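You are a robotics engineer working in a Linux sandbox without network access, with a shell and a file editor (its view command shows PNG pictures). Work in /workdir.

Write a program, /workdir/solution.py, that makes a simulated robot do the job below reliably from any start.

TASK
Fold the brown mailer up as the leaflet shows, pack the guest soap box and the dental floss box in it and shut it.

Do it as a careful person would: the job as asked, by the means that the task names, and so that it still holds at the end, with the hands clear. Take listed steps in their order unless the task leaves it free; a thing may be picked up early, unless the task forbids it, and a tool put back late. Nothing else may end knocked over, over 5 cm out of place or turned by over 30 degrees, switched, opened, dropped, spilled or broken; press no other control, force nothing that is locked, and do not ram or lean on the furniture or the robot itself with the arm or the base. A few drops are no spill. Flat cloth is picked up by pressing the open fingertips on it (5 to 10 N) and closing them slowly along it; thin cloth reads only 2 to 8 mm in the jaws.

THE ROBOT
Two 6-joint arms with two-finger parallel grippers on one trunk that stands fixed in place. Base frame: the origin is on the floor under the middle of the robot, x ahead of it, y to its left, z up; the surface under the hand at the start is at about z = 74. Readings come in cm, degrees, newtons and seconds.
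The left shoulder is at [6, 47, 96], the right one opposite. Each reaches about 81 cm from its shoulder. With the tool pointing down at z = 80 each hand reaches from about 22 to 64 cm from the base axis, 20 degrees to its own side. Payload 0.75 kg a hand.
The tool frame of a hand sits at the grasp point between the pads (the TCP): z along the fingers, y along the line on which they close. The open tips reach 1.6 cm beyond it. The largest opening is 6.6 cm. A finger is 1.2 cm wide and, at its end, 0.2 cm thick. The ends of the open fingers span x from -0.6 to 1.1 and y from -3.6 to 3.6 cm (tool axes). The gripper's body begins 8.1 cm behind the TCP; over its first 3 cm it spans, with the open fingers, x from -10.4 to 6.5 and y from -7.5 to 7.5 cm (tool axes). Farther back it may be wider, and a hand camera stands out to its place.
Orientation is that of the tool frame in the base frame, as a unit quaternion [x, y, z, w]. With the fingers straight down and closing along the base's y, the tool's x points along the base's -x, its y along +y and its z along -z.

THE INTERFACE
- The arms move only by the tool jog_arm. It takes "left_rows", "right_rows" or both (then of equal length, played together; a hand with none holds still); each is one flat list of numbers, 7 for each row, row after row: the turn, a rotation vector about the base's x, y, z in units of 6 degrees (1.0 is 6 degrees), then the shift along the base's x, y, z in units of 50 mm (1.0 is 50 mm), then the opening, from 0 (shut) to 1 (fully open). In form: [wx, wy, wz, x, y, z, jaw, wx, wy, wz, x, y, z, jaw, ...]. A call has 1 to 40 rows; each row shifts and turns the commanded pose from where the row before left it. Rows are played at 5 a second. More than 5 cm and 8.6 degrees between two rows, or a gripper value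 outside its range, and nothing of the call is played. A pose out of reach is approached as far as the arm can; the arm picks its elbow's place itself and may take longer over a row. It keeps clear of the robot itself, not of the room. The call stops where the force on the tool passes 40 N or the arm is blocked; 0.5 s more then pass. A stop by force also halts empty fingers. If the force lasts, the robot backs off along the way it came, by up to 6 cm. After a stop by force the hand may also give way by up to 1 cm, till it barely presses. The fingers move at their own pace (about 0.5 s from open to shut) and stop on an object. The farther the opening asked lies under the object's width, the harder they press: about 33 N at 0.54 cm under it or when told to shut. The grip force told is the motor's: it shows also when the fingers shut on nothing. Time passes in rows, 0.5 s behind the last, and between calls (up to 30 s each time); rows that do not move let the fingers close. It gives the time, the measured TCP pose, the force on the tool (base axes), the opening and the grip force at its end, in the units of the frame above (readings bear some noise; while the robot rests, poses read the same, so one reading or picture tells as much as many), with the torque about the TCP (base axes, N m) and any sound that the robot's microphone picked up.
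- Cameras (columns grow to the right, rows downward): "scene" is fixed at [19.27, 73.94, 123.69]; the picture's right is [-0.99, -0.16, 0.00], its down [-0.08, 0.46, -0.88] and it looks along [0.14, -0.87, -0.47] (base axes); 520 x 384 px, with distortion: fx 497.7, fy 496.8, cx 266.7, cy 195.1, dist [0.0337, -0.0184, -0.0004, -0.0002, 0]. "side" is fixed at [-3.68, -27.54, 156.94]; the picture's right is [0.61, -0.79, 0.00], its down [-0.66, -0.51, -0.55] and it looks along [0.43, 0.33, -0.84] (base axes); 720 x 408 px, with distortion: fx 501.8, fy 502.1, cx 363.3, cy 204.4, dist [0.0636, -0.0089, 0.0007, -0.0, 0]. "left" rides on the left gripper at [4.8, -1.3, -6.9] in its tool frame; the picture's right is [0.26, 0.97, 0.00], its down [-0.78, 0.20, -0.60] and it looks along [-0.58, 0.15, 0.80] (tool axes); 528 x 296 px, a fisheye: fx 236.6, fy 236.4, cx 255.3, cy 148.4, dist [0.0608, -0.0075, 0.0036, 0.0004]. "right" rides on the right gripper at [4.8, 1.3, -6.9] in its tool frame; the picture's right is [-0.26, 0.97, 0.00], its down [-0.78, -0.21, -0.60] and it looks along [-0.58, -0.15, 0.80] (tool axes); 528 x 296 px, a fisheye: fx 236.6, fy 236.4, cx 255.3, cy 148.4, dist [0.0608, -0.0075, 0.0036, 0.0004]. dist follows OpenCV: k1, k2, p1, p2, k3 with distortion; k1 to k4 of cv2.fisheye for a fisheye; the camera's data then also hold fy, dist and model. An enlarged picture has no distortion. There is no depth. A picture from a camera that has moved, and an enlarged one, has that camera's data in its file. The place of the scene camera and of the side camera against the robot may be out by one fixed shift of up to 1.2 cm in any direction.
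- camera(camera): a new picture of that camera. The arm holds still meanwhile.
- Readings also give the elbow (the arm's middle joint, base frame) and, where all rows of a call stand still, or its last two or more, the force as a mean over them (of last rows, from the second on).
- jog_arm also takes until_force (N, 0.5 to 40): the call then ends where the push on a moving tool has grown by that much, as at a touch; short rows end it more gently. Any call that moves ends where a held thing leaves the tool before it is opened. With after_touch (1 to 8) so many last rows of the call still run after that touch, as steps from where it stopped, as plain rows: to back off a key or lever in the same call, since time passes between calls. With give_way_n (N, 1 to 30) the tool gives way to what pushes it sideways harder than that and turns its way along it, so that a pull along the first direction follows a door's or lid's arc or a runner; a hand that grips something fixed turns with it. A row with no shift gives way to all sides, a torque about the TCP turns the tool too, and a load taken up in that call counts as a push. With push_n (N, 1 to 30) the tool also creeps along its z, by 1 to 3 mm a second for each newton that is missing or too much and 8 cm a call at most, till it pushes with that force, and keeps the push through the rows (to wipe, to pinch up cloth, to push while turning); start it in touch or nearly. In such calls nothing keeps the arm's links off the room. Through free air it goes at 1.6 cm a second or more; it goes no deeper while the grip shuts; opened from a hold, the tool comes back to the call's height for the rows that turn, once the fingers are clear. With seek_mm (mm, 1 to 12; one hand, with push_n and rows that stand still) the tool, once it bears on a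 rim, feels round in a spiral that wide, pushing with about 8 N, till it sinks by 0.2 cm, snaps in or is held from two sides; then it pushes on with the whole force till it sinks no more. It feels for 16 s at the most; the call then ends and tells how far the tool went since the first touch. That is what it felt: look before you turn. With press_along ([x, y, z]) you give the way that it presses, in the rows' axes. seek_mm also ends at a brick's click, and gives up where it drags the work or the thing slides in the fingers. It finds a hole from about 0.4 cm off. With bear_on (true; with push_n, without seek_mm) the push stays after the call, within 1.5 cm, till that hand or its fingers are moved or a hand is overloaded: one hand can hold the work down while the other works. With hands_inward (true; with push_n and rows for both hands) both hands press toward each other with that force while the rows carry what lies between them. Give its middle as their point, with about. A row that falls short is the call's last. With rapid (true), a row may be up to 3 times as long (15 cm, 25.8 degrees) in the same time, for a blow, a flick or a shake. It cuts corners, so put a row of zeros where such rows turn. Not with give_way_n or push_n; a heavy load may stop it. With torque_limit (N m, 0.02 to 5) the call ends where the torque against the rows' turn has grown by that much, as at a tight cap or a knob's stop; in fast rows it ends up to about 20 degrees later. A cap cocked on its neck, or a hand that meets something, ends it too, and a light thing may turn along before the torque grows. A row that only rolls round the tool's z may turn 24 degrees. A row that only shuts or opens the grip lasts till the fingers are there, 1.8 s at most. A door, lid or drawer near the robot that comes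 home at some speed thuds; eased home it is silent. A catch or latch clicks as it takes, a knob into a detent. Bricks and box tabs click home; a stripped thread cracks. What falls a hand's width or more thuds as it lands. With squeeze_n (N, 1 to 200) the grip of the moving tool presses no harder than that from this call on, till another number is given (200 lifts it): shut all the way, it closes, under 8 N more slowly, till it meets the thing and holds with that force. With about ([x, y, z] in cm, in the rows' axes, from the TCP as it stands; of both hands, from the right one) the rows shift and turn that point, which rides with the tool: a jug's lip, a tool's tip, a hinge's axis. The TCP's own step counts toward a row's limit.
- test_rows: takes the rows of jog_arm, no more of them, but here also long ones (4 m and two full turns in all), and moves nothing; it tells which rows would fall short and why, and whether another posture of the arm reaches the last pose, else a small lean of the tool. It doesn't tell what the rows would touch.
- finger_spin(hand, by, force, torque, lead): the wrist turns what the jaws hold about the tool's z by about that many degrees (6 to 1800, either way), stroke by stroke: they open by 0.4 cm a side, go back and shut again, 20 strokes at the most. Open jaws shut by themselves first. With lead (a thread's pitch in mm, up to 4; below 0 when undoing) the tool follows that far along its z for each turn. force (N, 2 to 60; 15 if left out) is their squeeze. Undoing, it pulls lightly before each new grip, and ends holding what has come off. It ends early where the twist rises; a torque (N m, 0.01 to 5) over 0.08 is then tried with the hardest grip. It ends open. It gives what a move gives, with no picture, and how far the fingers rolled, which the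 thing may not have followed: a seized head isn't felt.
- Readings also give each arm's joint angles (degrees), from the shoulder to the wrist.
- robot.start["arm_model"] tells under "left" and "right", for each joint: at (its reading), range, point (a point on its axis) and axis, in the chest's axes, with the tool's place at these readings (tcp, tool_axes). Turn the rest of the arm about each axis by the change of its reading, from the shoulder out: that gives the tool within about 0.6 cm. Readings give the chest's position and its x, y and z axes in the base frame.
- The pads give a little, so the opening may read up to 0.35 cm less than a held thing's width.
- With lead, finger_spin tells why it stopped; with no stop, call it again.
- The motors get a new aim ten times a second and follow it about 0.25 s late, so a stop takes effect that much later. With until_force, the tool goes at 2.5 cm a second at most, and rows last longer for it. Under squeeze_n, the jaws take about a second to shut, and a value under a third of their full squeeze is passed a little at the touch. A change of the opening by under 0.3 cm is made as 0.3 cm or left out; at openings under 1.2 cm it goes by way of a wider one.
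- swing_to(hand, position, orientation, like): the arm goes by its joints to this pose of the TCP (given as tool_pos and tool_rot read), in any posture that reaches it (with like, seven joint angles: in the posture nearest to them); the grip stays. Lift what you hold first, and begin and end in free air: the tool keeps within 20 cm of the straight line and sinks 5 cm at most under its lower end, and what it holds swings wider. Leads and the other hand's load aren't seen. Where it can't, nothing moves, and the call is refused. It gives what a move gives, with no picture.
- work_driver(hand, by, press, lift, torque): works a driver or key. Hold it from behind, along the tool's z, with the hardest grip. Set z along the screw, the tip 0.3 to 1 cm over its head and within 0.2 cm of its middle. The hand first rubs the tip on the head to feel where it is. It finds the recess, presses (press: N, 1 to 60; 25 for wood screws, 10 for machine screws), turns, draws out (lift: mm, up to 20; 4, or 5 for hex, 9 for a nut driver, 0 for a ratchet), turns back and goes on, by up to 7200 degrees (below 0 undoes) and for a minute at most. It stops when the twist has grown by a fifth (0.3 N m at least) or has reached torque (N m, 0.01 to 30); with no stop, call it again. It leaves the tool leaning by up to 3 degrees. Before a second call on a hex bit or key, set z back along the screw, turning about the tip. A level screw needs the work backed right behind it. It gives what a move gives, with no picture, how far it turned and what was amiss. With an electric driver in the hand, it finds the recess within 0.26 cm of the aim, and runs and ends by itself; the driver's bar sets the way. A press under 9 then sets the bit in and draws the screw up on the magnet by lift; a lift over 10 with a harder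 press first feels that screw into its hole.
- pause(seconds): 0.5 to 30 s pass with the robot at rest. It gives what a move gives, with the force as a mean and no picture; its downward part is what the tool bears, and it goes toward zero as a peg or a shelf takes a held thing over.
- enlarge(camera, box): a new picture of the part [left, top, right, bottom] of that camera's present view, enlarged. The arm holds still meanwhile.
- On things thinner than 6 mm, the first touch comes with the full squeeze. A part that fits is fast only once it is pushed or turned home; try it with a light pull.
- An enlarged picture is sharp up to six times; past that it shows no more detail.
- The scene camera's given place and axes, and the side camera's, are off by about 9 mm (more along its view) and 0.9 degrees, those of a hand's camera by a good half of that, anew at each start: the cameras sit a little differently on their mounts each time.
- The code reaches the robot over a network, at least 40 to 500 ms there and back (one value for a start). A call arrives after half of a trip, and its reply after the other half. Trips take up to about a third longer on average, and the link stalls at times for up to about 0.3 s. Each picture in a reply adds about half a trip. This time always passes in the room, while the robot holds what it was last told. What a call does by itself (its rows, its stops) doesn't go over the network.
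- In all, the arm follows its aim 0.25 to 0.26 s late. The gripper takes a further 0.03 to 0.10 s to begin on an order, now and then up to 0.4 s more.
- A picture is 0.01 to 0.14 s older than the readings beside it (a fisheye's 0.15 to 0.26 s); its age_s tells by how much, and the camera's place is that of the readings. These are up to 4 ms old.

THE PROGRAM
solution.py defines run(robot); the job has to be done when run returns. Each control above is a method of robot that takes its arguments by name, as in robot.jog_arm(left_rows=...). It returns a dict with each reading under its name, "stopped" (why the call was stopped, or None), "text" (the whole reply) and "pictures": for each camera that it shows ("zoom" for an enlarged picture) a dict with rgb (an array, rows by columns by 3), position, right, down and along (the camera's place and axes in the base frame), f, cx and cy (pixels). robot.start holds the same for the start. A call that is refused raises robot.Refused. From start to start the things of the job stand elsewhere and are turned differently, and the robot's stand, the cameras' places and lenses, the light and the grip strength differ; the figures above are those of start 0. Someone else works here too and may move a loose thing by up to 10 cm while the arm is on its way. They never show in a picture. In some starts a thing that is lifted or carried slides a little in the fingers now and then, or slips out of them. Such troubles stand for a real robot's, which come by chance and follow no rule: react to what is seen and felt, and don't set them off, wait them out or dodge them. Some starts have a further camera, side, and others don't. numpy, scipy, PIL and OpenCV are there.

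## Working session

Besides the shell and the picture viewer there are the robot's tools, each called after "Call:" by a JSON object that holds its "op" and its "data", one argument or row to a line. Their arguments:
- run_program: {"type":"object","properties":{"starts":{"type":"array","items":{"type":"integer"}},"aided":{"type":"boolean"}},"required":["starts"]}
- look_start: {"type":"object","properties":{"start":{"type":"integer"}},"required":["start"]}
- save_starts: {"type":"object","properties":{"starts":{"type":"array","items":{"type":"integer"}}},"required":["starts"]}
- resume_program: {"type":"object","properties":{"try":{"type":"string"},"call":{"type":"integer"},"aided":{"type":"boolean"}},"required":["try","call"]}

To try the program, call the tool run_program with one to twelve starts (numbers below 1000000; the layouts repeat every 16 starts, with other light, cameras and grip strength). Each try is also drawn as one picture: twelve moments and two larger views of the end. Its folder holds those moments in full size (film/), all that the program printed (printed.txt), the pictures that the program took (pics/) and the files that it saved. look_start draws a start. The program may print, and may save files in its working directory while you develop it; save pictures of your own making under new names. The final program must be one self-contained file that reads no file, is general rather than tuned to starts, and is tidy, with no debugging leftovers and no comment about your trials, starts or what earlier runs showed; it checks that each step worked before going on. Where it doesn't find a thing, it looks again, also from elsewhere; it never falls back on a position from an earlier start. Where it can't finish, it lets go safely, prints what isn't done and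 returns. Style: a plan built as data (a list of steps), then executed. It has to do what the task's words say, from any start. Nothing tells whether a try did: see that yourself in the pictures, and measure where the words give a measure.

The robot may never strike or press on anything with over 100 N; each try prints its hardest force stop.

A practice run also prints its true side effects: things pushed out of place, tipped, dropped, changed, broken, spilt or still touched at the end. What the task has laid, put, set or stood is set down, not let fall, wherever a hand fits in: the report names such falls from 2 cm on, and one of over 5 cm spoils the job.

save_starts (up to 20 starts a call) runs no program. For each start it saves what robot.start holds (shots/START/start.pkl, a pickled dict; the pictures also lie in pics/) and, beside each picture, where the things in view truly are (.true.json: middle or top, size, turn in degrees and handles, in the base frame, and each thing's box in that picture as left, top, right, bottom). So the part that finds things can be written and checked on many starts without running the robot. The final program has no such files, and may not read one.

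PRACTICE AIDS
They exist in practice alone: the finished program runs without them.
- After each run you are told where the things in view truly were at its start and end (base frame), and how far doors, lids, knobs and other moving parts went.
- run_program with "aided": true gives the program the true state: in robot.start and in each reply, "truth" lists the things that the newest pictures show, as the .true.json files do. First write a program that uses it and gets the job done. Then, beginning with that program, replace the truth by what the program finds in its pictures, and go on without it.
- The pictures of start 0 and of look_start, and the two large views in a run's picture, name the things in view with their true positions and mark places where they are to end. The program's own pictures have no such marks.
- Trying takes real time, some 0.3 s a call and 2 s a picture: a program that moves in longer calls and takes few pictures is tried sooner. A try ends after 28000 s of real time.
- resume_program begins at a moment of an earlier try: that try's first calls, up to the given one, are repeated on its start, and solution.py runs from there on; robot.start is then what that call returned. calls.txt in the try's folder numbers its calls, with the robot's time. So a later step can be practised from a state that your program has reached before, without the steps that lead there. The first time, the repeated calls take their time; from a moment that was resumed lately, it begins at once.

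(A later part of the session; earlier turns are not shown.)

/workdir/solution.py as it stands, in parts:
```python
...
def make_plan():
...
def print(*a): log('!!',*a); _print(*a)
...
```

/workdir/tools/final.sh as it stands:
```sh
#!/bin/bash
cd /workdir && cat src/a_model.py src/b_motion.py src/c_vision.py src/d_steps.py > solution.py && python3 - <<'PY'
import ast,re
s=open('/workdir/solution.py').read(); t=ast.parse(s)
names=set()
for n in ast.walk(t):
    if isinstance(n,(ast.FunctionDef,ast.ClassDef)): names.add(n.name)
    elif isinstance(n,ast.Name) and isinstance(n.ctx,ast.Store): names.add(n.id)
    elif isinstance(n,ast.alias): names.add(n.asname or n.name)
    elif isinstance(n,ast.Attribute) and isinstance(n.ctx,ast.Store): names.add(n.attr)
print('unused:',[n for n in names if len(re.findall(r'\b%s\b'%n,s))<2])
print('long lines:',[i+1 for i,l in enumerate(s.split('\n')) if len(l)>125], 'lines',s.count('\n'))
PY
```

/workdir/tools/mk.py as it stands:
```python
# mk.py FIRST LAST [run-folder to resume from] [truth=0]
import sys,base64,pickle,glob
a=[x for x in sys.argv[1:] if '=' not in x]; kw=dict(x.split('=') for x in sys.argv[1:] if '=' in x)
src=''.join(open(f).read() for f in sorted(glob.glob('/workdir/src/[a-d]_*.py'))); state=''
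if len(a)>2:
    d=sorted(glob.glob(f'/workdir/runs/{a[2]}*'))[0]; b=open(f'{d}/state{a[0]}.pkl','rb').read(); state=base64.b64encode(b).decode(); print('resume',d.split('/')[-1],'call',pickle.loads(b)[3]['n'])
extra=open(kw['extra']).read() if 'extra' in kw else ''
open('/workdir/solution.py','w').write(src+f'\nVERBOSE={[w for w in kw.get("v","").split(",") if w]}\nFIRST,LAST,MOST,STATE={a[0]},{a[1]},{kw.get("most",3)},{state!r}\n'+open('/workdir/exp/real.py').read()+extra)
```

```bash
cd /workdir && export OMP_NUM_THREADS=1 && grep -h -B3 "press lid shut" runs/087_*/log.txt | cut -c1-150; grep "^#" runs/087_start24/log.txt | head -12 | cut -c1-150; cat > exp/x_relift.py <<'EOF'

_work=work
def work(job,plan):
    job.mailer['back']=21.5
    return _work(job,plan)
EOF
```

```text
      err M 0.6 -0.2 -0.2 |  share 0.86
#38 [32] tuck flap in t1082 c586 M 42.6 -2.4 1.8 | back=96 lid=86 tuck=93 
      err M 0.7 -0.2 0.2 |  share 0.87
#39 [33] press lid shut t1102 c595 M 42.7 -2.4 2.2 | back=90 
--
#30 [31] lower lid t969 c507 M 40.6 0.1 2.6 | back=91 lid=38 lw=98 rw=93 
#31 [32] tuck flap in t1000 c520 M 40.6 0.1 2.6 | lid=43 tuck=73 UNDONE
#32 [32] tuck flap in t1028 c531 M 40.6 0.0 1.8 | back=94 lid=84 tuck=93 
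#33 [33] press lid shut t1051 c541 M 40.6 -0.2 1.4 | lid=91 
--
#30 [31] lower lid t974 c505 M 40.0 0.2 5.1 | lid=39 lw=100 
#31 [32] tuck flap in t1003 c518 M 40.1 0.2 4.5 | lid=86 tuck=93 
      err M -0.2 0.0 -2.0 |  share 0.84
#32 [33] press lid shut t1025 c527 M 39.9 -0.1 3.0 |  
--
#31 [30] square left wing t1105 c539 M 41.2 -0.1 0.1 | lid=-2 lw=93 
#32 [31] lower lid t1134 c550 M 40.8 0.0 3.0 | lid=38 tuck=65 rw=94 
#33 [32] tuck flap in t1166 c564 M 40.7 -0.1 3.4 | back=94 lid=85 tuck=93 
#34 [33] press lid shut t1191 c574 M 40.7 -0.3 2.5 |  
#1 [0] find mailer t38 c41 M 33.0 7.2 13.1 |  
#2 [2] slide dental floss box aside t59 c56 M 33.0 7.1 13.1 |  [ 35.2 -34. ] 
#3 [3] line mailer up t71 c65 M 32.5 0.6 2.8 |  
#4 [4] lift left back ear t100 c84 M 32.7 0.9 2.8 | lbe=15 
#5 [5] lift right back ear t131 c104 M 32.7 0.6 2.5 | rbe=17 
#6 [6] lift back wall t166 c119 M 32.3 0.4 -0.1 | back=24 lid=6 lbe=28 rbe=29 
#7 [7] stand back wall up t206 c133 M 40.9 -0.1 0.8 | back=85 lbe=-12 lw=4 rbe=-12 
#8 [9] lift left front ear t246 c152 M 40.9 0.0 0.7 | lid=1 lfe=18 
#9 [10] lift right front ear t286 c171 M 41.0 -0.3 0.6 | rfe=17 
#10 [11] lift front wall t322 c186 M 41.3 -0.2 -0.0 | front=27 lfe=24 rfe=24 
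#11 [12] stand front wall up t360 c198 M 40.7 0.0 -0.2 | front=86 back=81 tuck=4 lfe=-11 rfe=-13 
#12 [14] turn right front ear in t398 c218 M 40.9 0.0 0.6 | front=82 tuck=0 rfe=84 
```

```bash
cd /workdir && export OMP_NUM_THREADS=1 && python3 tools/mk.py 6 7 087_start24 most=3 extra=exp/x_relift.py v=wall
```

```text
resume 087_start24 call 119
```

Call:
{"op": "resume_program", "data": {
  "try": "087_start24",
  "call": 119,
  "aided": true
}}

```text
start 24: the program ran to its end; ended at 242 s after 31 calls; force stops 0; side effects: none; picture: runs/095_start24/film.png
truly, at the start (base frame, cm): brown mailer middle [33.1, 7.1, 74.1], turned -77.0 degrees; guest soap box middle [53.9, 39.0, 74.9], turned 57.0 degrees; brown mailer inside top [33.4, 7.2, 74.3], turned -77.0 degrees; dental floss box middle [34.6, -19.8, 74.8], turned -174.0 degrees; brown mailer left lid wing middle [46.3, 20.4, 74.1], turned to 0.0 degrees (shut 90.0, open 0.0); brown mailer left back ear middle [38.3, 19.4, 74.1], turned to 0.0 degrees (shut 90.0, open 0.0); brown mailer left inner wall middle [28.9, 24.8, 74.1], turned to -0.0 degrees (shut 90.0, open 0.0); brown mailer left wall top middle [29.6, 21.7, 74.1], turned to -0.0 degrees (shut 90.0, open 0.0); brown mailer left outer wall middle [30.3, 18.6, 74.1], turned to -0.0 degrees (shut 90.0, open 0.0); brown mailer lid middle [48.6, 10.8, 74.1], turned to -0.0 degrees (shut 90.0, open 0.0); brown mailer tuck flap middle [55.9, 12.6, 74.1], turned to -0.0 degrees (shut 90.0, open 0.0); brown mailer back wall middle [40.9, 9.0, 74.1], turned to -0.0 degrees (shut 90.0, open 0.0); brown mailer right front ear middle [27.9, -5.1, 74.1], turned to -0.0 degrees (shut 90.0, open 0.0); brown mailer right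 outer wall middle [35.8, -4.3, 74.1], turned to -0.0 degrees (shut 90.0, open 0.0); brown mailer front wall middle [25.3, 5.3, 74.1], turned to 0.0 degrees (shut 90.0, open 0.0); brown mailer right wall top middle [36.5, -7.4, 74.1], turned to -0.0 degrees (shut 90.0, open 0.0)
truly, at the end (base frame, cm): brown mailer middle [40.8, 0.0, 74.1], turned -89.0 degrees; guest soap box middle [53.9, 39.0, 74.9], turned 57.0 degrees; brown mailer inside top [41.2, 0.0, 74.3], turned -89.0 degrees; dental floss box middle [35.4, -34.3, 74.8], turned 166.0 degrees; brown mailer left lid wing middle [46.3, 9.9, 85.0], turned to 1.2 degrees (shut 90.0, open 0.0); brown mailer right lid wing middle [46.8, -9.7, 85.0], turned to 0.1 degrees (shut 90.0, open 0.0); brown mailer left inner wall middle [40.4, 18.1, 74.2], turned to 0.2 degrees (shut 90.0, open 0.0); brown mailer right inner wall middle [41.2, -18.1, 74.3], turned to 0.1 degrees (shut 90.0, open 0.0); brown mailer left wall top middle [40.5, 15.0, 74.2], turned to 0.3 degrees (shut 90.0, open 0.0); brown mailer right wall top middle [41.2, -15.0, 74.2], turned to 0.1 degrees (shut 90.0, open 0.0); brown mailer left back ear middle [46.3, 10.8, 76.9], turned to -10.8 degrees (shut 90.0, open 0.0); brown mailer right back ear middle [46.7, -10.6, 76.9], turned to -10.2 degrees (shut 90.0, open 0.0); brown mailer left outer wall middle [40.6, 11.7, 74.2], turned to 0.4 degrees (shut 90.0, open 0.0); brown mailer right outer wall middle [41.1, -11.8, 74.2], turned to 0.7 degrees (shut 90.0, open 0.0); brown mailer right front ear middle [33.2, -10.9, 74.2], turned to 0.4 degrees (shut 90.0, open 0.0); brown mailer left front ear middle [32.7, 10.6, 74.2], turned to 0.8 degrees (shut 90.0, open 0.0)
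truly, parts that move: brown mailer left lid wing turns from 90 (shut) to 0 (open) degrees: 0 at the start, 0 to 1.4 on the way, 1.2 at the end; brown mailer left back ear turns from 90 (shut) to 0 (open) degrees: 0 at the start, -36.1 to 43 on the way, -10.8 at the end; brown mailer left inner wall turns from 90 (shut) to 0 (open) degrees: -0 at the start, -0 to 0.2 on the way, 0.2 at the end; brown mailer left wall top turns from 90 (shut) to 0 (open) degrees: -0 at the start, -0 to 0.3 on the way, 0.3 at the end; brown mailer left outer wall turns from 90 (shut) to 0 (open) degrees: -0 at the start, -0 to 0.7 on the way, 0.4 at the end; brown mailer lid turns from 90 (shut) to 0 (open) degrees: -0 at the start, -1.6 to 0.2 on the way, -1.4 at the end; brown mailer tuck flap turns from 90 (shut) to 0 (open) degrees: -0 at the start, -0 to -0 on the way, 0 at the end; brown mailer back wall turns from 90 (shut) to 0 (open) degrees: -0 at the start, -0 to 57.4 on the way, 28.5 at the end
```

```bash
cd /workdir && cut -c1-220 runs/095_start24/log.txt | tail -36
```

```text
      l aim [ 6.58 13.46  5.69] d [-0.1   0.05  0.02] F [-5.  4.  4.] 4.99
      r aim [  6.58 -13.46   5.69] d [-0.1  -0.12 -0.03] F [-5. -4.  3.] 4.98
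      r aim [  6.58 -13.46   5.69] d [0.02 0.06 0.02] F [-5. -3.  4.] 4.98
      l aim [5.67 9.82 3.44] d [-0.06  0.14 -0.15] F [ 4. -3.  4.] 0.2
      r aim [ 5.71 -9.8   3.44] d [-0.15  0.21  0.14] F [1. 2. 7.] 0.21
   wait c129 M 31.9 0.6 0.0 | back=57 lbe=42 rbe=42 
      l aim [ 5.31 14.2   6.46] d [-0.15  0.02 -0.1 ] F [ 4. -4. -6.] 3.98
      r aim [  5.37 -14.18   6.46] d [0.14 0.04 0.01] F [ 5.  4. -6.] 4.0
#7 [6] lift back wall t199 c134 M 31.6 0.3 0.3 | back=26 lbe=21 rbe=24 
      l aim [ 8.73 14.01  5.12] d [-0.16 -0.    0.16] F [-7.  4.  3.] 4.98
      r aim [  8.73 -14.01   5.12] d [-0.12 -0.14  0.18] F [-5. -3.  4.] 4.99
      l aim [ 8.73 14.01  5.12] d [-0.09 -0.01  0.11] F [-5.  3.  4.] 4.98
      r aim [  8.73 -14.01   5.12] d [0.09 0.04 0.15] F [-4. -3.  4.] 4.99
      r aim [  8.73 -14.01   5.12] d [0.11 0.07 0.12] F [-3. -2.  4.] 4.99
      l aim [11.89  9.53  2.07] d [0.54 0.22 0.6 ] F [ 5. -0.  4.] 0.38
      r aim [ 11.79 -10.28   2.07] d [0.3  0.14 0.67] F [5. 3. 5.] 0.36
   wait c145 M 40.7 0.1 1.0 | back=148 lbe=-36 rbe=-36 tilt 1
      l aim [15.62 15.19  5.94] d [ 0.02  0.11 -0.2 ] F [ 8. -4. -6.] 3.98
      r aim [ 15.47 -15.98   5.94] d [-0.03  0.03 -0.27] F [ 8.  4. -6.] 3.98
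#8 [7] stand back wall up t242 c150 M 40.6 -0.0 0.8 | back=85 lbe=-11 rbe=-10 
```

```bash
cd /workdir && tools/e <<'EOF'
sub(D,"self.mailer['lid'] > 84","self.mailer['lid'] > 82")
EOF
tools/final.sh; awk 'length>120' solution.py; python3 -c "import solution; print(len(solution.make_plan()))"; rm -rf __pycache__; cp -r src keep/src_096
```

```text
unused: ['__setitem__', 'run']
long lines: [] lines 1824
32
```

Call:
{"op": "run_program", "data": {
  "starts": [115,102,103,104,105,106]
}}

```text
start 115: the program ran to its end; ended at 1224 s after 697 calls; force stops 0; side effects: order good1 on the floor; order good1 was dropped, not set down; guest soap box was let fall 72 cm into its place; picture: runs/096_start115/film.png
truly, at the start (base frame, cm): brown mailer middle [43.6, 0.8, 74.1], turned -157.0 degrees; guest soap box middle [67.2, 34.4, 74.9], turned 73.0 degrees; brown mailer inside top [43.8, 0.5, 74.3], turned -157.0 degrees; dental floss box middle [26.8, -20.0, 74.8], turned -71.0 degrees; brown mailer right back ear middle [36.8, -10.6, 74.1], turned to 0.0 degrees (shut 90.0, open 0.0); brown mailer right wall top middle [29.8, -5.0, 74.1], turned to -0.0 degrees (shut 90.0, open 0.0); brown mailer right outer wall middle [32.8, -3.7, 74.1], turned to -0.0 degrees (shut 90.0, open 0.0); brown mailer right inner wall middle [26.9, -6.2, 74.1], turned to -0.0 degrees (shut 90.0, open 0.0); brown mailer right lid wing middle [40.8, -17.7, 74.1], turned to 0.0 degrees (shut 90.0, open 0.0); brown mailer back wall middle [46.8, -6.6, 74.1], turned to -0.0 degrees (shut 90.0, open 0.0); brown mailer right front ear middle [30.7, 3.9, 74.1], turned to -0.0 degrees (shut 90.0, open 0.0); brown mailer left front ear middle [50.4,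 12.3, 74.1], turned to -0.0 degrees (shut 90.0, open 0.0); brown mailer front wall middle [40.5, 8.2, 74.1], turned to 0.0 degrees (shut 90.0, open 0.0); brown mailer lid middle [49.8, -13.9, 74.1], turned to -0.0 degrees (shut 90.0, open 0.0); brown mailer tuck flap middle [52.8, -20.8, 74.1], turned to -0.0 degrees (shut 90.0, open 0.0); brown mailer left outer wall middle [54.5, 5.4, 74.1], turned to -0.0 degrees (shut 90.0, open 0.0)
truly, at the end (base frame, cm): brown mailer middle [43.2, -2.6, 74.1], turned -89.0 degrees; guest soap box middle [43.1, 34.4, 0.9], turned 105.0 degrees; brown mailer inside top [43.6, -2.6, 74.3], turned -89.0 degrees; dental floss box middle [34.3, -33.6, 74.8], turned -97.0 degrees; brown mailer right lid wing middle [48.7, -12.3, 85.0], turned to 0.4 degrees (shut 90.0, open 0.0); brown mailer right wall top middle [43.4, -11.1, 80.0], turned to 80.8 degrees (shut 90.0, open 0.0); brown mailer tuck flap middle [48.6, -2.5, 92.5], turned to 0.0 degrees (shut 90.0, open 0.0); brown mailer left lid wing middle [48.2, 7.3, 85.0], turned to 1.2 degrees (shut 90.0, open 0.0); brown mailer right front ear middle [40.5, -11.2, 76.9], turned to 89.5 degrees (shut 90.0, open 0.0); brown mailer right outer wall middle [43.4, -11.4, 77.1], turned to 89.6 degrees (shut 90.0, open 0.0); brown mailer right inner wall middle [43.4, -10.7, 77.2], turned to 98.3 degrees (shut 90.0, open 0.0); brown mailer left wall top middle [43.0, 5.9, 80.0], turned to 83.1 degrees (shut 90.0, open 0.0); brown mailer right back ear middle [46.3, -11.0, 76.9], turned to 89.4 degrees (shut 90.0, open 0.0); brown mailer lid middle [48.5, -2.5, 84.9], turned to -0.6 degrees (shut 90.0, open 0.0); brown mailer left front ear middle [40.1, 5.9, 76.9], turned to 89.4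 degrees (shut 90.0, open 0.0); brown mailer left outer wall middle [42.9, 6.3, 77.1], turned to 89.5 degrees (shut 90.0, open 0.0)
truly, parts that move: brown mailer right back ear turns from 90 (shut) to 0 (open) degrees: 0 at the start, -35.2 to 147 on the way, 89.4 at the end; brown mailer right wall top turns from 90 (shut) to 0 (open) degrees: -0 at the start, -0 to 98.4 on the way, 80.8 at the end; brown mailer right outer wall turns from 90 (shut) to 0 (open) degrees: -0 at the start, -0 to 89.6 on the way, 89.6 at the end; brown mailer right inner wall turns from 90 (shut) to 0 (open) degrees: -0 at the start, -0 to 98.3 on the way, 98.3 at the end; brown mailer right lid wing turns from 90 (shut) to 0 (open) degrees: 0 at the start, 0 to 0.5 on the way, 0.4 at the end; brown mailer back wall turns from 90 (shut) to 0 (open) degrees: -0 at the start, -0 to 89.4 on the way, 89.4 at the end; brown mailer right front ear turns from 90 (shut) to 0 (open) degrees: -0 at the start, -37.7 to 147.4 on the way, 89.5 at the end; brown mailer left front ear turns from 90 (shut) to 0 (open) degrees: -0 at the start, -38.9 to 145.2 on the way, 89.4 at the end
Trouble with "pack the guest soap box": the guest soap box is not between the fingers
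Trouble with "pack the guest soap box": the guest soap box is not to be seen
Trouble with "pack the guest soap box": the guest soap box is not to be seen
Trouble with "pack the guest soap box": the guest soap box is not to be seen
Trouble with "pack the guest soap box": the guest soap box is not to be seen
Trouble with "pack the guest soap box": the guest soap box is not to be seen
Trouble with "pack the guest soap box": the guest soap box is not to be seen
Not done: pack the guest soap box, pack the dental floss box, bend the tuck flap, bend the right wing, square the right wing, bend the left wing, square the left wing, lower the lid, tuck the flap in, press the lid shut

start 102: the program ran to its end; ended at 1045 s after 533 calls; force stops 0; side effects: none; picture: runs/096_start102/film.png
truly, at the start (base frame, cm): brown mailer middle [32.1, -5.0, 74.1], turned -96.0 degrees; guest soap box middle [46.5, 18.6, 74.9], turned 88.0 degrees; brown mailer inside top [32.5, -5.1, 74.3], turned -96.0 degrees; dental floss box middle [26.6, -31.5, 74.8], turned 8.0 degrees; brown mailer left outer wall middle [33.3, 6.7, 74.1], turned to -0.0 degrees (shut 90.0, open 0.0); brown mailer left wall top middle [33.6, 9.9, 74.1], turned to -0.0 degrees (shut 90.0, open 0.0); brown mailer left inner wall middle [33.9, 13.0, 74.1], turned to -0.0 degrees (shut 90.0, open 0.0); brown mailer left back ear middle [41.1, 4.9, 74.1], turned to 0.0 degrees (shut 90.0, open 0.0); brown mailer left front ear middle [25.3, 6.4, 74.1], turned to -0.0 degrees (shut 90.0, open 0.0); brown mailer right outer wall middle [31.0, -16.7, 74.1], turned to -0.0 degrees (shut 90.0, open 0.0); brown mailer back wall middle [40.2, -5.8, 74.1], turned to -0.0 degrees (shut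 90.0, open 0.0); brown mailer right wall top middle [30.7, -19.9, 74.1], turned to -0.0 degrees (shut 90.0, open 0.0); brown mailer front wall middle [24.2, -4.2, 74.1], turned to 0.0 degrees (shut 90.0, open 0.0); brown mailer left lid wing middle [49.0, 3.2, 74.1], turned to 0.0 degrees (shut 90.0, open 0.0); brown mailer right inner wall middle [30.4, -23.1, 74.1], turned to -0.0 degrees (shut 90.0, open 0.0); brown mailer right front ear middle [23.2, -14.9, 74.1], turned to -0.0 degrees (shut 90.0, open 0.0)
truly, at the end (base frame, cm): brown mailer middle [41.2, 0.2, 74.1], turned -88.0 degrees; guest soap box middle [41.7, 2.9, 75.2], turned 3.0 degrees; brown mailer inside top [41.6, 0.2, 74.3], turned -88.0 degrees; dental floss box middle [41.9, -2.6, 75.1], turned -178.0 degrees; brown mailer left wall top middle [40.9, 8.7, 79.9], turned to 94.3 degrees (shut 90.0, open 0.0); brown mailer right wall top middle [41.6, -8.3, 79.9], turned to 94.4 degrees (shut 90.0, open 0.0); brown mailer left front ear middle [38.0, 8.6, 76.9], turned to 89.4 degrees (shut 90.0, open 0.0); brown mailer right front ear middle [38.6, -8.4, 76.9], turned to 89.4 degrees (shut 90.0, open 0.0); brown mailer left outer wall middle [40.9, 9.1, 77.1], turned to 89.5 degrees (shut 90.0, open 0.0); brown mailer right outer wall middle [41.6, -8.6, 77.1], turned to 89.5 degrees (shut 90.0, open 0.0); brown mailer left lid wing middle [41.1, 7.6, 77.6], turned to 98.6 degrees (shut 90.0, open 0.0); brown mailer left inner wall middle [40.9, 8.4, 77.1], turned to 85.0 degrees (shut 90.0, open 0.0); brown mailer right lid wing middle [41.6, -7.2, 77.6], turned to 98.5 degrees (shut 90.0, open 0.0); brown mailer right inner wall middle [41.5, -7.9, 77.1], turned to 84.9 degrees (shut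 90.0, open 0.0); brown mailer left back ear middle [43.8, 8.8, 76.9], turned to 89.5 degrees (shut 90.0, open 0.0); brown mailer right back ear middle [44.4, -8.2, 76.9], turned to 89.5 degrees (shut 90.0, open 0.0)
truly, parts that move: brown mailer left outer wall turns from 90 (shut) to 0 (open) degrees: -0 at the start, -0 to 90.4 on the way, 89.5 at the end; brown mailer left wall top turns from 90 (shut) to 0 (open) degrees: -0 at the start, -0 to 97.8 on the way, 94.3 at the end; brown mailer left inner wall turns from 90 (shut) to 0 (open) degrees: -0 at the start, -0 to 98.6 on the way, 85 at the end; brown mailer left back ear turns from 90 (shut) to 0 (open) degrees: 0 at the start, -36.6 to 145.1 on the way, 89.5 at the end; brown mailer left front ear turns from 90 (shut) to 0 (open) degrees: -0 at the start, -37.8 to 146.5 on the way, 89.4 at the end; brown mailer right outer wall turns from 90 (shut) to 0 (open) degrees: -0 at the start, -0 to 90.5 on the way, 89.5 at the end; brown mailer back wall turns from 90 (shut) to 0 (open) degrees: -0 at the start, -0 to 91.3 on the way, 91.2 at the end; brown mailer right wall top turns from 90 (shut) to 0 (open) degrees: -0 at the start, -0 to 98.2 on the way, 94.4 at the end
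The mailer is packed and shut.

start 103: the program ran to its end; ended at 1001 s after 530 calls; force stops 0; side effects: none; picture: runs/096_start103/film.png
truly, at the start (base frame, cm): brown mailer middle [30.2, -1.9, 74.1], turned -87.0 degrees; guest soap box middle [42.1, 24.3, 74.9], turned -28.0 degrees; brown mailer inside top [30.6, -1.8, 74.3], turned -87.0 degrees; dental floss box middle [35.5, -29.1, 74.8], turned 166.0 degrees; brown mailer left back ear middle [37.6, 9.2, 74.1], turned to 0.0 degrees (shut 90.0, open 0.0); brown mailer left outer wall middle [29.7, 9.9, 74.1], turned to -0.0 degrees (shut 90.0, open 0.0); brown mailer left wall top middle [29.5, 13.1, 74.1], turned to -0.0 degrees (shut 90.0, open 0.0); brown mailer left inner wall middle [29.4, 16.3, 74.1], turned to -0.0 degrees (shut 90.0, open 0.0); brown mailer left front ear middle [21.8, 8.5, 74.1], turned to -0.0 degrees (shut 90.0, open 0.0); brown mailer left lid wing middle [45.7, 8.7, 74.1], turned to 0.0 degrees (shut 90.0, open 0.0); brown mailer back wall middle [38.3, -1.5, 74.1], turned to -0.0 degrees (shut 90.0, open 0.0); brown mailer lid middle [46.2, -1.1, 74.1], turned to -0.0 degrees (shut 90.0, open 0.0); brown mailer front wall middle [22.2, -2.2, 74.1], turned to 0.0 degrees (shut 90.0, open 0.0); brown mailer tuck flap middle [53.7, -0.8, 74.1], turned to -0.0 degrees (shut 90.0, open 0.0); brown mailer right back ear middle [38.6, -12.2, 74.1], turned to 0.0 degrees (shut 90.0, open 0.0); brown mailer right front ear middle [22.8, -13.0, 74.1], turned to -0.0 degrees (shut 90.0, open 0.0)
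truly, at the end (base frame, cm): brown mailer middle [40.7, -0.1, 74.1], turned -87.0 degrees; guest soap box middle [41.1, 2.7, 75.2], turned -176.0 degrees; brown mailer inside top [41.1, -0.1, 74.3], turned -87.0 degrees; dental floss box middle [41.6, -3.2, 75.1], turned 3.0 degrees; brown mailer left wall top middle [40.2, 8.4, 79.9], turned to 94.4 degrees (shut 90.0, open 0.0); brown mailer right wall top middle [41.2, -8.6, 79.9], turned to 94.3 degrees (shut 90.0, open 0.0); brown mailer left front ear middle [37.3, 8.2, 76.9], turned to 89.4 degrees (shut 90.0, open 0.0); brown mailer left outer wall middle [40.2, 8.7, 77.1], turned to 89.5 degrees (shut 90.0, open 0.0); brown mailer right front ear middle [38.3, -8.8, 76.9], turned to 89.4 degrees (shut 90.0, open 0.0); brown mailer left lid wing middle [40.4, 7.4, 77.6], turned to 96.0 degrees (shut 90.0, open 0.0); brown mailer left inner wall middle [40.3, 8.0, 77.1], turned to 84.9 degrees (shut 90.0, open 0.0); brown mailer right outer wall middle [41.2, -9.0, 77.1], turned to 89.5 degrees (shut 90.0, open 0.0); brown mailer right lid wing middle [41.3, -7.6, 77.6], turned to 96.0 degrees (shut 90.0, open 0.0); brown mailer right inner wall middle [41.2, -8.2, 77.1], turned to 85.0 degrees (shut 90.0, open 0.0); brown mailer left back ear middle [43.1, 8.5, 76.9], turned to 89.5 degrees (shut 90.0, open 0.0); brown mailer right back ear middle [44.1, -8.5, 76.9], turned to 89.5 degrees (shut 90.0, open 0.0)
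truly, parts that move: brown mailer left back ear turns from 90 (shut) to 0 (open) degrees: 0 at the start, -38 to 148.2 on the way, 89.5 at the end; brown mailer left outer wall turns from 90 (shut) to 0 (open) degrees: -0 at the start, -0 to 90.4 on the way, 89.5 at the end; brown mailer left wall top turns from 90 (shut) to 0 (open) degrees: -0 at the start, -0 to 97.9 on the way, 94.4 at the end; brown mailer left inner wall turns from 90 (shut) to 0 (open) degrees: -0 at the start, -0 to 98.2 on the way, 84.9 at the end; brown mailer left front ear turns from 90 (shut) to 0 (open) degrees: -0 at the start, -39 to 147.2 on the way, 89.4 at the end; brown mailer left lid wing turns from 90 (shut) to 0 (open) degrees: 0 at the start, 0 to 163.6 on the way, 96 at the end; brown mailer back wall turns from 90 (shut) to 0 (open) degrees: -0 at the start, -0 to 91.2 on the way, 91.1 at the end; brown mailer lid turns from 90 (shut) to 0 (open) degrees: -0 at the start, -1.8 to 91.5 on the way, 91.5 at the end
The mailer is packed and shut.

start 104: the program ran to its end; ended at 1199 s after 540 calls; force stops 0; side effects: none; picture: runs/096_start104/film.png
truly, at the start (base frame, cm): brown mailer middle [33.1, 7.1, 74.1], turned -77.0 degrees; guest soap box middle [53.9, 39.0, 74.9], turned 57.0 degrees; brown mailer inside top [33.4, 7.2, 74.3], turned -77.0 degrees; dental floss box middle [34.6, -19.8, 74.8], turned -174.0 degrees; brown mailer left back ear middle [38.3, 19.4, 74.1], turned to 0.0 degrees (shut 90.0, open 0.0); brown mailer left inner wall middle [28.9, 24.8, 74.1], turned to -0.0 degrees (shut 90.0, open 0.0); brown mailer left wall top middle [29.6, 21.7, 74.1], turned to -0.0 degrees (shut 90.0, open 0.0); brown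 mailer left lid wing middle [46.3, 20.4, 74.1], turned to 0.0 degrees (shut 90.0, open 0.0); brown mailer left outer wall middle [30.3, 18.6, 74.1], turned to -0.0 degrees (shut 90.0, open 0.0); brown mailer right front ear middle [27.9, -5.1, 74.1], turned to -0.0 degrees (shut 90.0, open 0.0); brown mailer right wall top middle [36.5, -7.4, 74.1], turned to -0.0 degrees (shut 90.0, open 0.0); brown mailer right outer wall middle [35.8, -4.3, 74.1], turned to -0.0 degrees (shut 90.0, open 0.0); brown mailer right inner wall middle [37.3, -10.5, 74.1], turned to -0.0 degrees (shut 90.0, open 0.0); brown mailer back wall middle [40.9, 9.0, 74.1], turned to -0.0 degrees (shut 90.0, open 0.0); brown mailer left front ear middle [22.9, 15.8, 74.1], turned to -0.0 degrees (shut 90.0, open 0.0); brown mailer lid middle [48.6, 10.8, 74.1], turned to -0.0 degrees (shut 90.0, open 0.0)
truly, at the end (base frame, cm): brown mailer middle [40.1, 0.2, 74.1], turned -87.0 degrees; guest soap box middle [40.4, 3.1, 75.2], turned -176.0 degrees; brown mailer inside top [40.5, 0.2, 74.3], turned -87.0 degrees; dental floss box middle [41.0, -2.5, 75.1], turned 3.0 degrees; brown mailer left wall top middle [39.7, 8.7, 79.9], turned to 94.4 degrees (shut 90.0, open 0.0); brown mailer right wall top middle [40.6, -8.4, 79.9], turned to 94.4 degrees (shut 90.0, open 0.0); brown mailer left front ear middle [36.7, 8.5, 76.9], turned to 89.4 degrees (shut 90.0, open 0.0); brown mailer left outer wall middle [39.6, 9.0, 77.1], turned to 89.5 degrees (shut 90.0, open 0.0); brown mailer right front ear middle [37.6, -8.5, 76.9], turned to 89.4 degrees (shut 90.0, open 0.0); brown mailer left lid wing middle [39.8, 7.6, 77.6], turned to 96.9 degrees (shut 90.0, open 0.0); brown mailer left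 inner wall middle [39.7, 8.3, 77.1], turned to 84.8 degrees (shut 90.0, open 0.0); brown mailer right outer wall middle [40.6, -8.7, 77.1], turned to 89.5 degrees (shut 90.0, open 0.0); brown mailer right lid wing middle [40.6, -7.3, 77.6], turned to 95.6 degrees (shut 90.0, open 0.0); brown mailer right inner wall middle [40.5, -8.0, 77.1], turned to 84.8 degrees (shut 90.0, open 0.0); brown mailer left back ear middle [42.5, 8.8, 76.9], turned to 89.5 degrees (shut 90.0, open 0.0); brown mailer right back ear middle [43.4, -8.2, 76.9], turned to 89.5 degrees (shut 90.0, open 0.0)
truly, parts that move: brown mailer left back ear turns from 90 (shut) to 0 (open) degrees: 0 at the start, -32.7 to 144.4 on the way, 89.5 at the end; brown mailer left inner wall turns from 90 (shut) to 0 (open) degrees: -0 at the start, -0 to 99.1 on the way, 84.8 at the end; brown mailer left wall top turns from 90 (shut) to 0 (open) degrees: -0 at the start, -0 to 98 on the way, 94.4 at the end; brown mailer left lid wing turns from 90 (shut) to 0 (open) degrees: 0 at the start, 0 to 166 on the way, 96.9 at the end; brown mailer left outer wall turns from 90 (shut) to 0 (open) degrees: -0 at the start, -0 to 90.4 on the way, 89.5 at the end; brown mailer right front ear turns from 90 (shut) to 0 (open) degrees: -0 at the start, -33.9 to 147.2 on the way, 89.4 at the end; brown mailer right wall top turns from 90 (shut) to 0 (open) degrees: -0 at the start, -0 to 98.2 on the way, 94.4 at the end; brown mailer right outer wall turns from 90 (shut) to 0 (open) degrees: -0 at the start, -0 to 90.4 on the way, 89.5 at the end
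The mailer is packed and shut.

start 105: the program ran to its end; ended at 1030 s after 532 calls; force stops 0; side effects: none; picture: runs/096_start105/film.png
truly, at the start (base frame, cm): brown mailer middle [34.1, -5.6, 74.1], turned -97.0 degrees; guest soap box middle [51.6, 15.1, 74.9], turned 171.0 degrees; brown mailer inside top [34.5, -5.6, 74.3], turned -97.0 degrees; dental floss box middle [39.5, -30.1, 74.8], turned 63.0 degrees; brown mailer left outer wall middle [35.6, 6.1, 74.1], turned to -0.0 degrees (shut 90.0, open 0.0); brown mailer left wall top middle [36.1, 9.3, 74.1], turned to -0.0 degrees (shut 90.0, open 0.0); brown mailer left inner wall middle [36.5, 12.4, 74.1], turned to -0.0 degrees (shut 90.0, open 0.0); brown mailer left front ear middle [27.7, 6.1, 74.1], turned to -0.0 degrees (shut 90.0, open 0.0); brown mailer left back ear middle [43.4, 4.1, 74.1], turned to 0.0 degrees (shut 90.0, open 0.0); brown mailer front wall middle [26.2, -4.6, 74.1], turned to 0.0 degrees (shut 90.0, open 0.0); brown mailer back wall middle [42.1, -6.6, 74.1], turned to -0.0 degrees (shut 90.0, open 0.0); brown mailer right outer wall middle [32.6, -17.2, 74.1], turned to -0.0 degrees (shut 90.0, open 0.0); brown mailer right wall top middle [32.2, -20.5, 74.1], turned to -0.0 degrees (shut 90.0, open 0.0); brown mailer right front ear middle [24.9, -15.2, 74.1], turned to -0.0 degrees (shut 90.0, open 0.0); brown mailer left lid wing middle [51.2, 2.1, 74.1], turned to 0.0 degrees (shut 90.0, open 0.0); brown mailer right inner wall middle [31.8, -23.6, 74.1], turned to -0.0 degrees (shut 90.0, open 0.0)
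truly, at the end (base frame, cm): brown mailer middle [40.1, 0.0, 74.1], turned -87.0 degrees; guest soap box middle [40.5, 2.9, 75.2], turned 3.0 degrees; brown mailer inside top [40.5, 0.0, 74.3], turned -87.0 degrees; dental floss box middle [40.8, -2.9, 75.1], turned -177.0 degrees; brown mailer left wall top middle [39.7, 8.5, 79.9], turned to 94.7 degrees (shut 90.0, open 0.0); brown mailer right wall top middle [40.6, -8.6, 79.9], turned to 94.8 degrees (shut 90.0, open 0.0); brown mailer left front ear middle [36.8, 8.3, 76.9], turned to 89.4 degrees (shut 90.0, open 0.0); brown mailer left outer wall middle [39.7, 8.8, 77.1], turned to 89.5 degrees (shut 90.0, open 0.0); brown mailer right front ear middle [37.6, -8.7, 76.9], turned to 89.4 degrees (shut 90.0, open 0.0); brown mailer left lid wing middle [39.9, 7.4, 77.6], turned to 96.8 degrees (shut 90.0, open 0.0); brown mailer left inner wall middle [39.7, 8.1, 77.1], turned to 84.6 degrees (shut 90.0, open 0.0); brown mailer right outer wall middle [40.6, -8.9, 77.1], turned to 89.5 degrees (shut 90.0, open 0.0); brown mailer right lid wing middle [40.6, -7.5, 77.6], turned to 96.8 degrees (shut 90.0, open 0.0); brown mailer right inner wall middle [40.6, -8.2, 77.1], turned to 84.5 degrees (shut 90.0, open 0.0); brown mailer left back ear middle [42.6, 8.6, 76.9], turned to 89.5 degrees (shut 90.0, open 0.0); brown mailer right back ear middle [43.4, -8.4, 76.9], turned to 89.5 degrees (shut 90.0, open 0.0)
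truly, parts that move: brown mailer left outer wall turns from 90 (shut) to 0 (open) degrees: -0 at the start, -0 to 90.5 on the way, 89.5 at the end; brown mailer left wall top turns from 90 (shut) to 0 (open) degrees: -0 at the start, -0 to 98.6 on the way, 94.7 at the end; brown mailer left inner wall turns from 90 (shut) to 0 (open) degrees: -0 at the start, -0 to 98.2 on the way, 84.6 at the end; brown mailer left front ear turns from 90 (shut) to 0 (open) degrees: -0 at the start, -37.6 to 147.7 on the way, 89.4 at the end; brown mailer left back ear turns from 90 (shut) to 0 (open) degrees: 0 at the start, -37.3 to 148.6 on the way, 89.5 at the end; brown mailer front wall turns from 90 (shut) to 0 (open) degrees: 0 at the start, 0 to 150.4 on the way, 89.3 at the end; brown mailer back wall turns from 90 (shut) to 0 (open) degrees: -0 at the start, -0 to 91.3 on the way, 91.2 at the end; brown mailer right outer wall turns from 90 (shut) to 0 (open) degrees: -0 at the start, -0 to 90.4 on the way, 89.5 at the end
The mailer is packed and shut.

start 106: the program ran to its end; ended at 395 s after 237 calls; force stops 4, the hardest at 48 N; side effects: none; picture: runs/096_start106/film.png
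truly, at the start (base frame, cm): brown mailer middle [32.9, -10.9, 74.1], turned -54.0 degrees; guest soap box middle [41.5, 24.1, 74.9], turned -87.0 degrees; brown mailer inside top [33.2, -10.7, 74.3], turned -54.0 degrees; dental floss box middle [32.9, -35.7, 74.8], turned 74.0 degrees; brown mailer right front ear middle [32.7, -24.2, 74.1], turned to -0.0 degrees (shut 90.0, open 0.0); brown mailer right wall top middle [41.6, -23.1, 74.1], turned to -0.0 degrees (shut 90.0, open 0.0); brown mailer right outer wall middle [39.7, -20.5, 74.1], turned to -0.0 degrees (shut 90.0, open 0.0); brown mailer right inner wall middle [43.5, -25.6, 74.1], turned to -0.0 degrees (shut 90.0, open 0.0); brown mailer right back ear middle [45.6, -15.0, 74.1], turned to 0.0 degrees (shut 90.0, open 0.0); brown mailer front wall middle [26.4, -15.6, 74.1], turned to 0.0 degrees (shut 90.0, open 0.0); brown mailer back wall middle [39.5, -6.2, 74.1], turned to -0.0 degrees (shut 90.0, open 0.0); brown mailer left back ear middle [33.1, 2.4, 74.1], turned to 0.0 degrees (shut 90.0, open 0.0); brown mailer left wall top middle [24.2, 1.3, 74.1], turned to -0.0 degrees (shut 90.0, open 0.0); brown mailer left outer wall middle [26.1, -1.3, 74.1], turned to -0.0 degrees (shut 90.0, open 0.0); brown mailer left inner wall middle [22.4, 3.9, 74.1], turned to -0.0 degrees (shut 90.0, open 0.0); brown mailer right lid wing middle [51.6, -9.6, 74.1], turned to 0.0 degrees (shut 90.0, open 0.0)
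truly, at the end (base frame, cm): brown mailer middle [41.2, 0.1, 74.1], turned -90.0 degrees; guest soap box middle [41.7, 33.9, 74.9], turned -75.0 degrees; brown mailer inside top [41.6, 0.1, 74.3], turned -90.0 degrees; dental floss box middle [32.9, -35.7, 74.8], turned 74.0 degrees; brown mailer left lid wing middle [47.0, 9.9, 85.0], turned to 0.8 degrees (shut 90.0, open 0.0); brown mailer right lid wing middle [47.0, -9.7, 85.0], turned to 0.1 degrees (shut 90.0, open 0.0); brown mailer tuck flap middle [47.6, 0.1, 92.4], turned to -0.0 degrees (shut 90.0, open 0.0); brown mailer left inner wall middle [41.2, 18.2, 74.2], turned to 0.1 degrees (shut 90.0, open 0.0); brown mailer right inner wall middle [41.1, -18.0, 74.2], turned to -0.0 degrees (shut 90.0, open 0.0); brown mailer left wall top middle [41.2, 15.1, 74.2], turned to 0.2 degrees (shut 90.0, open 0.0); brown mailer left front ear middle [33.3, 10.8, 74.8], turned to 16.7 degrees (shut 90.0, open 0.0); brown mailer right wall top middle [41.1, -14.9, 74.2], turned to 0.0 degrees (shut 90.0, open 0.0); brown mailer right front ear middle [33.2, -10.5, 74.8], turned to 16.3 degrees (shut 90.0, open 0.0); brown mailer left back ear middle [46.9, 10.8, 76.9], turned to -10.0 degrees (shut 90.0, open 0.0); brown mailer left outer wall middle [41.2, 11.8, 74.2], turned to 0.4 degrees (shut 90.0, open 0.0); brown mailer right back ear middle [46.8, -10.6, 76.9], turned to -8.9 degrees (shut 90.0, open 0.0)
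truly, parts that move: brown mailer right front ear turns from 90 (shut) to 0 (open) degrees: -0 at the start, -0 to 16.3 on the way, 16.3 at the end; brown mailer right wall top turns from 90 (shut) to 0 (open) degrees: -0 at the start, -0 to -0 on the way, 0 at the end; brown mailer right outer wall turns from 90 (shut) to 0 (open) degrees: -0 at the start, -0 to 0.5 on the way, 0.3 at the end; brown mailer right inner wall turns from 90 (shut) to 0 (open) degrees: -0 at the start, -0 to -0 on the way, -0 at the end; brown mailer right back ear turns from 90 (shut) to 0 (open) degrees: 0 at the start, -34.6 to 42.8 on the way, -8.9 at the end; brown mailer front wall turns from 90 (shut) to 0 (open) degrees: 0 at the start, 0 to 0.4 on the way, -0 at the end; brown mailer back wall turns from 90 (shut) to 0 (open) degrees: -0 at the start, -0 to 149.2 on the way, 86.6 at the end; brown mailer left back ear turns from 90 (shut) to 0 (open) degrees: 0 at the start, -34.9 to 41.7 on the way, -10 at the end
Trouble with "lift the front wall": stopped in row 7 (left hand): the force on the tool passed its limit at 47 N (the readings are from after the stop); the commanded pose is now the measured one
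Trouble with "lift the front wall": stopped in row 7 (left hand): the force on the tool passed its limit at 43 N (the readings are from after the stop); the commanded pose is now the measured one
Trouble with "lift the front wall": stopped in row 7 (left hand): the force on the tool passed its limit at 40 N (the readings are from after the stop); the commanded pose is now the measured one
Trouble with "lift the front wall": stopped in row 6 (left hand): the force on the tool passed its limit at 48 N (the readings are from after the stop); the commanded pose is now the measured one
Not done: lift the front wall, stand the front wall up, turn the right front ear in, turn the right back ear in, lift the right side, turn the left front ear in, turn the left back ear in, lift the left side, raise the left side, roll the left side in, raise the right side, roll the right side in, pack the guest soap box, pack the dental floss box, bend the tuck flap, bend the right wing, square the right wing, bend the left wing, square the left wing, lower the lid, tuck the flap in, press the lid shut
```

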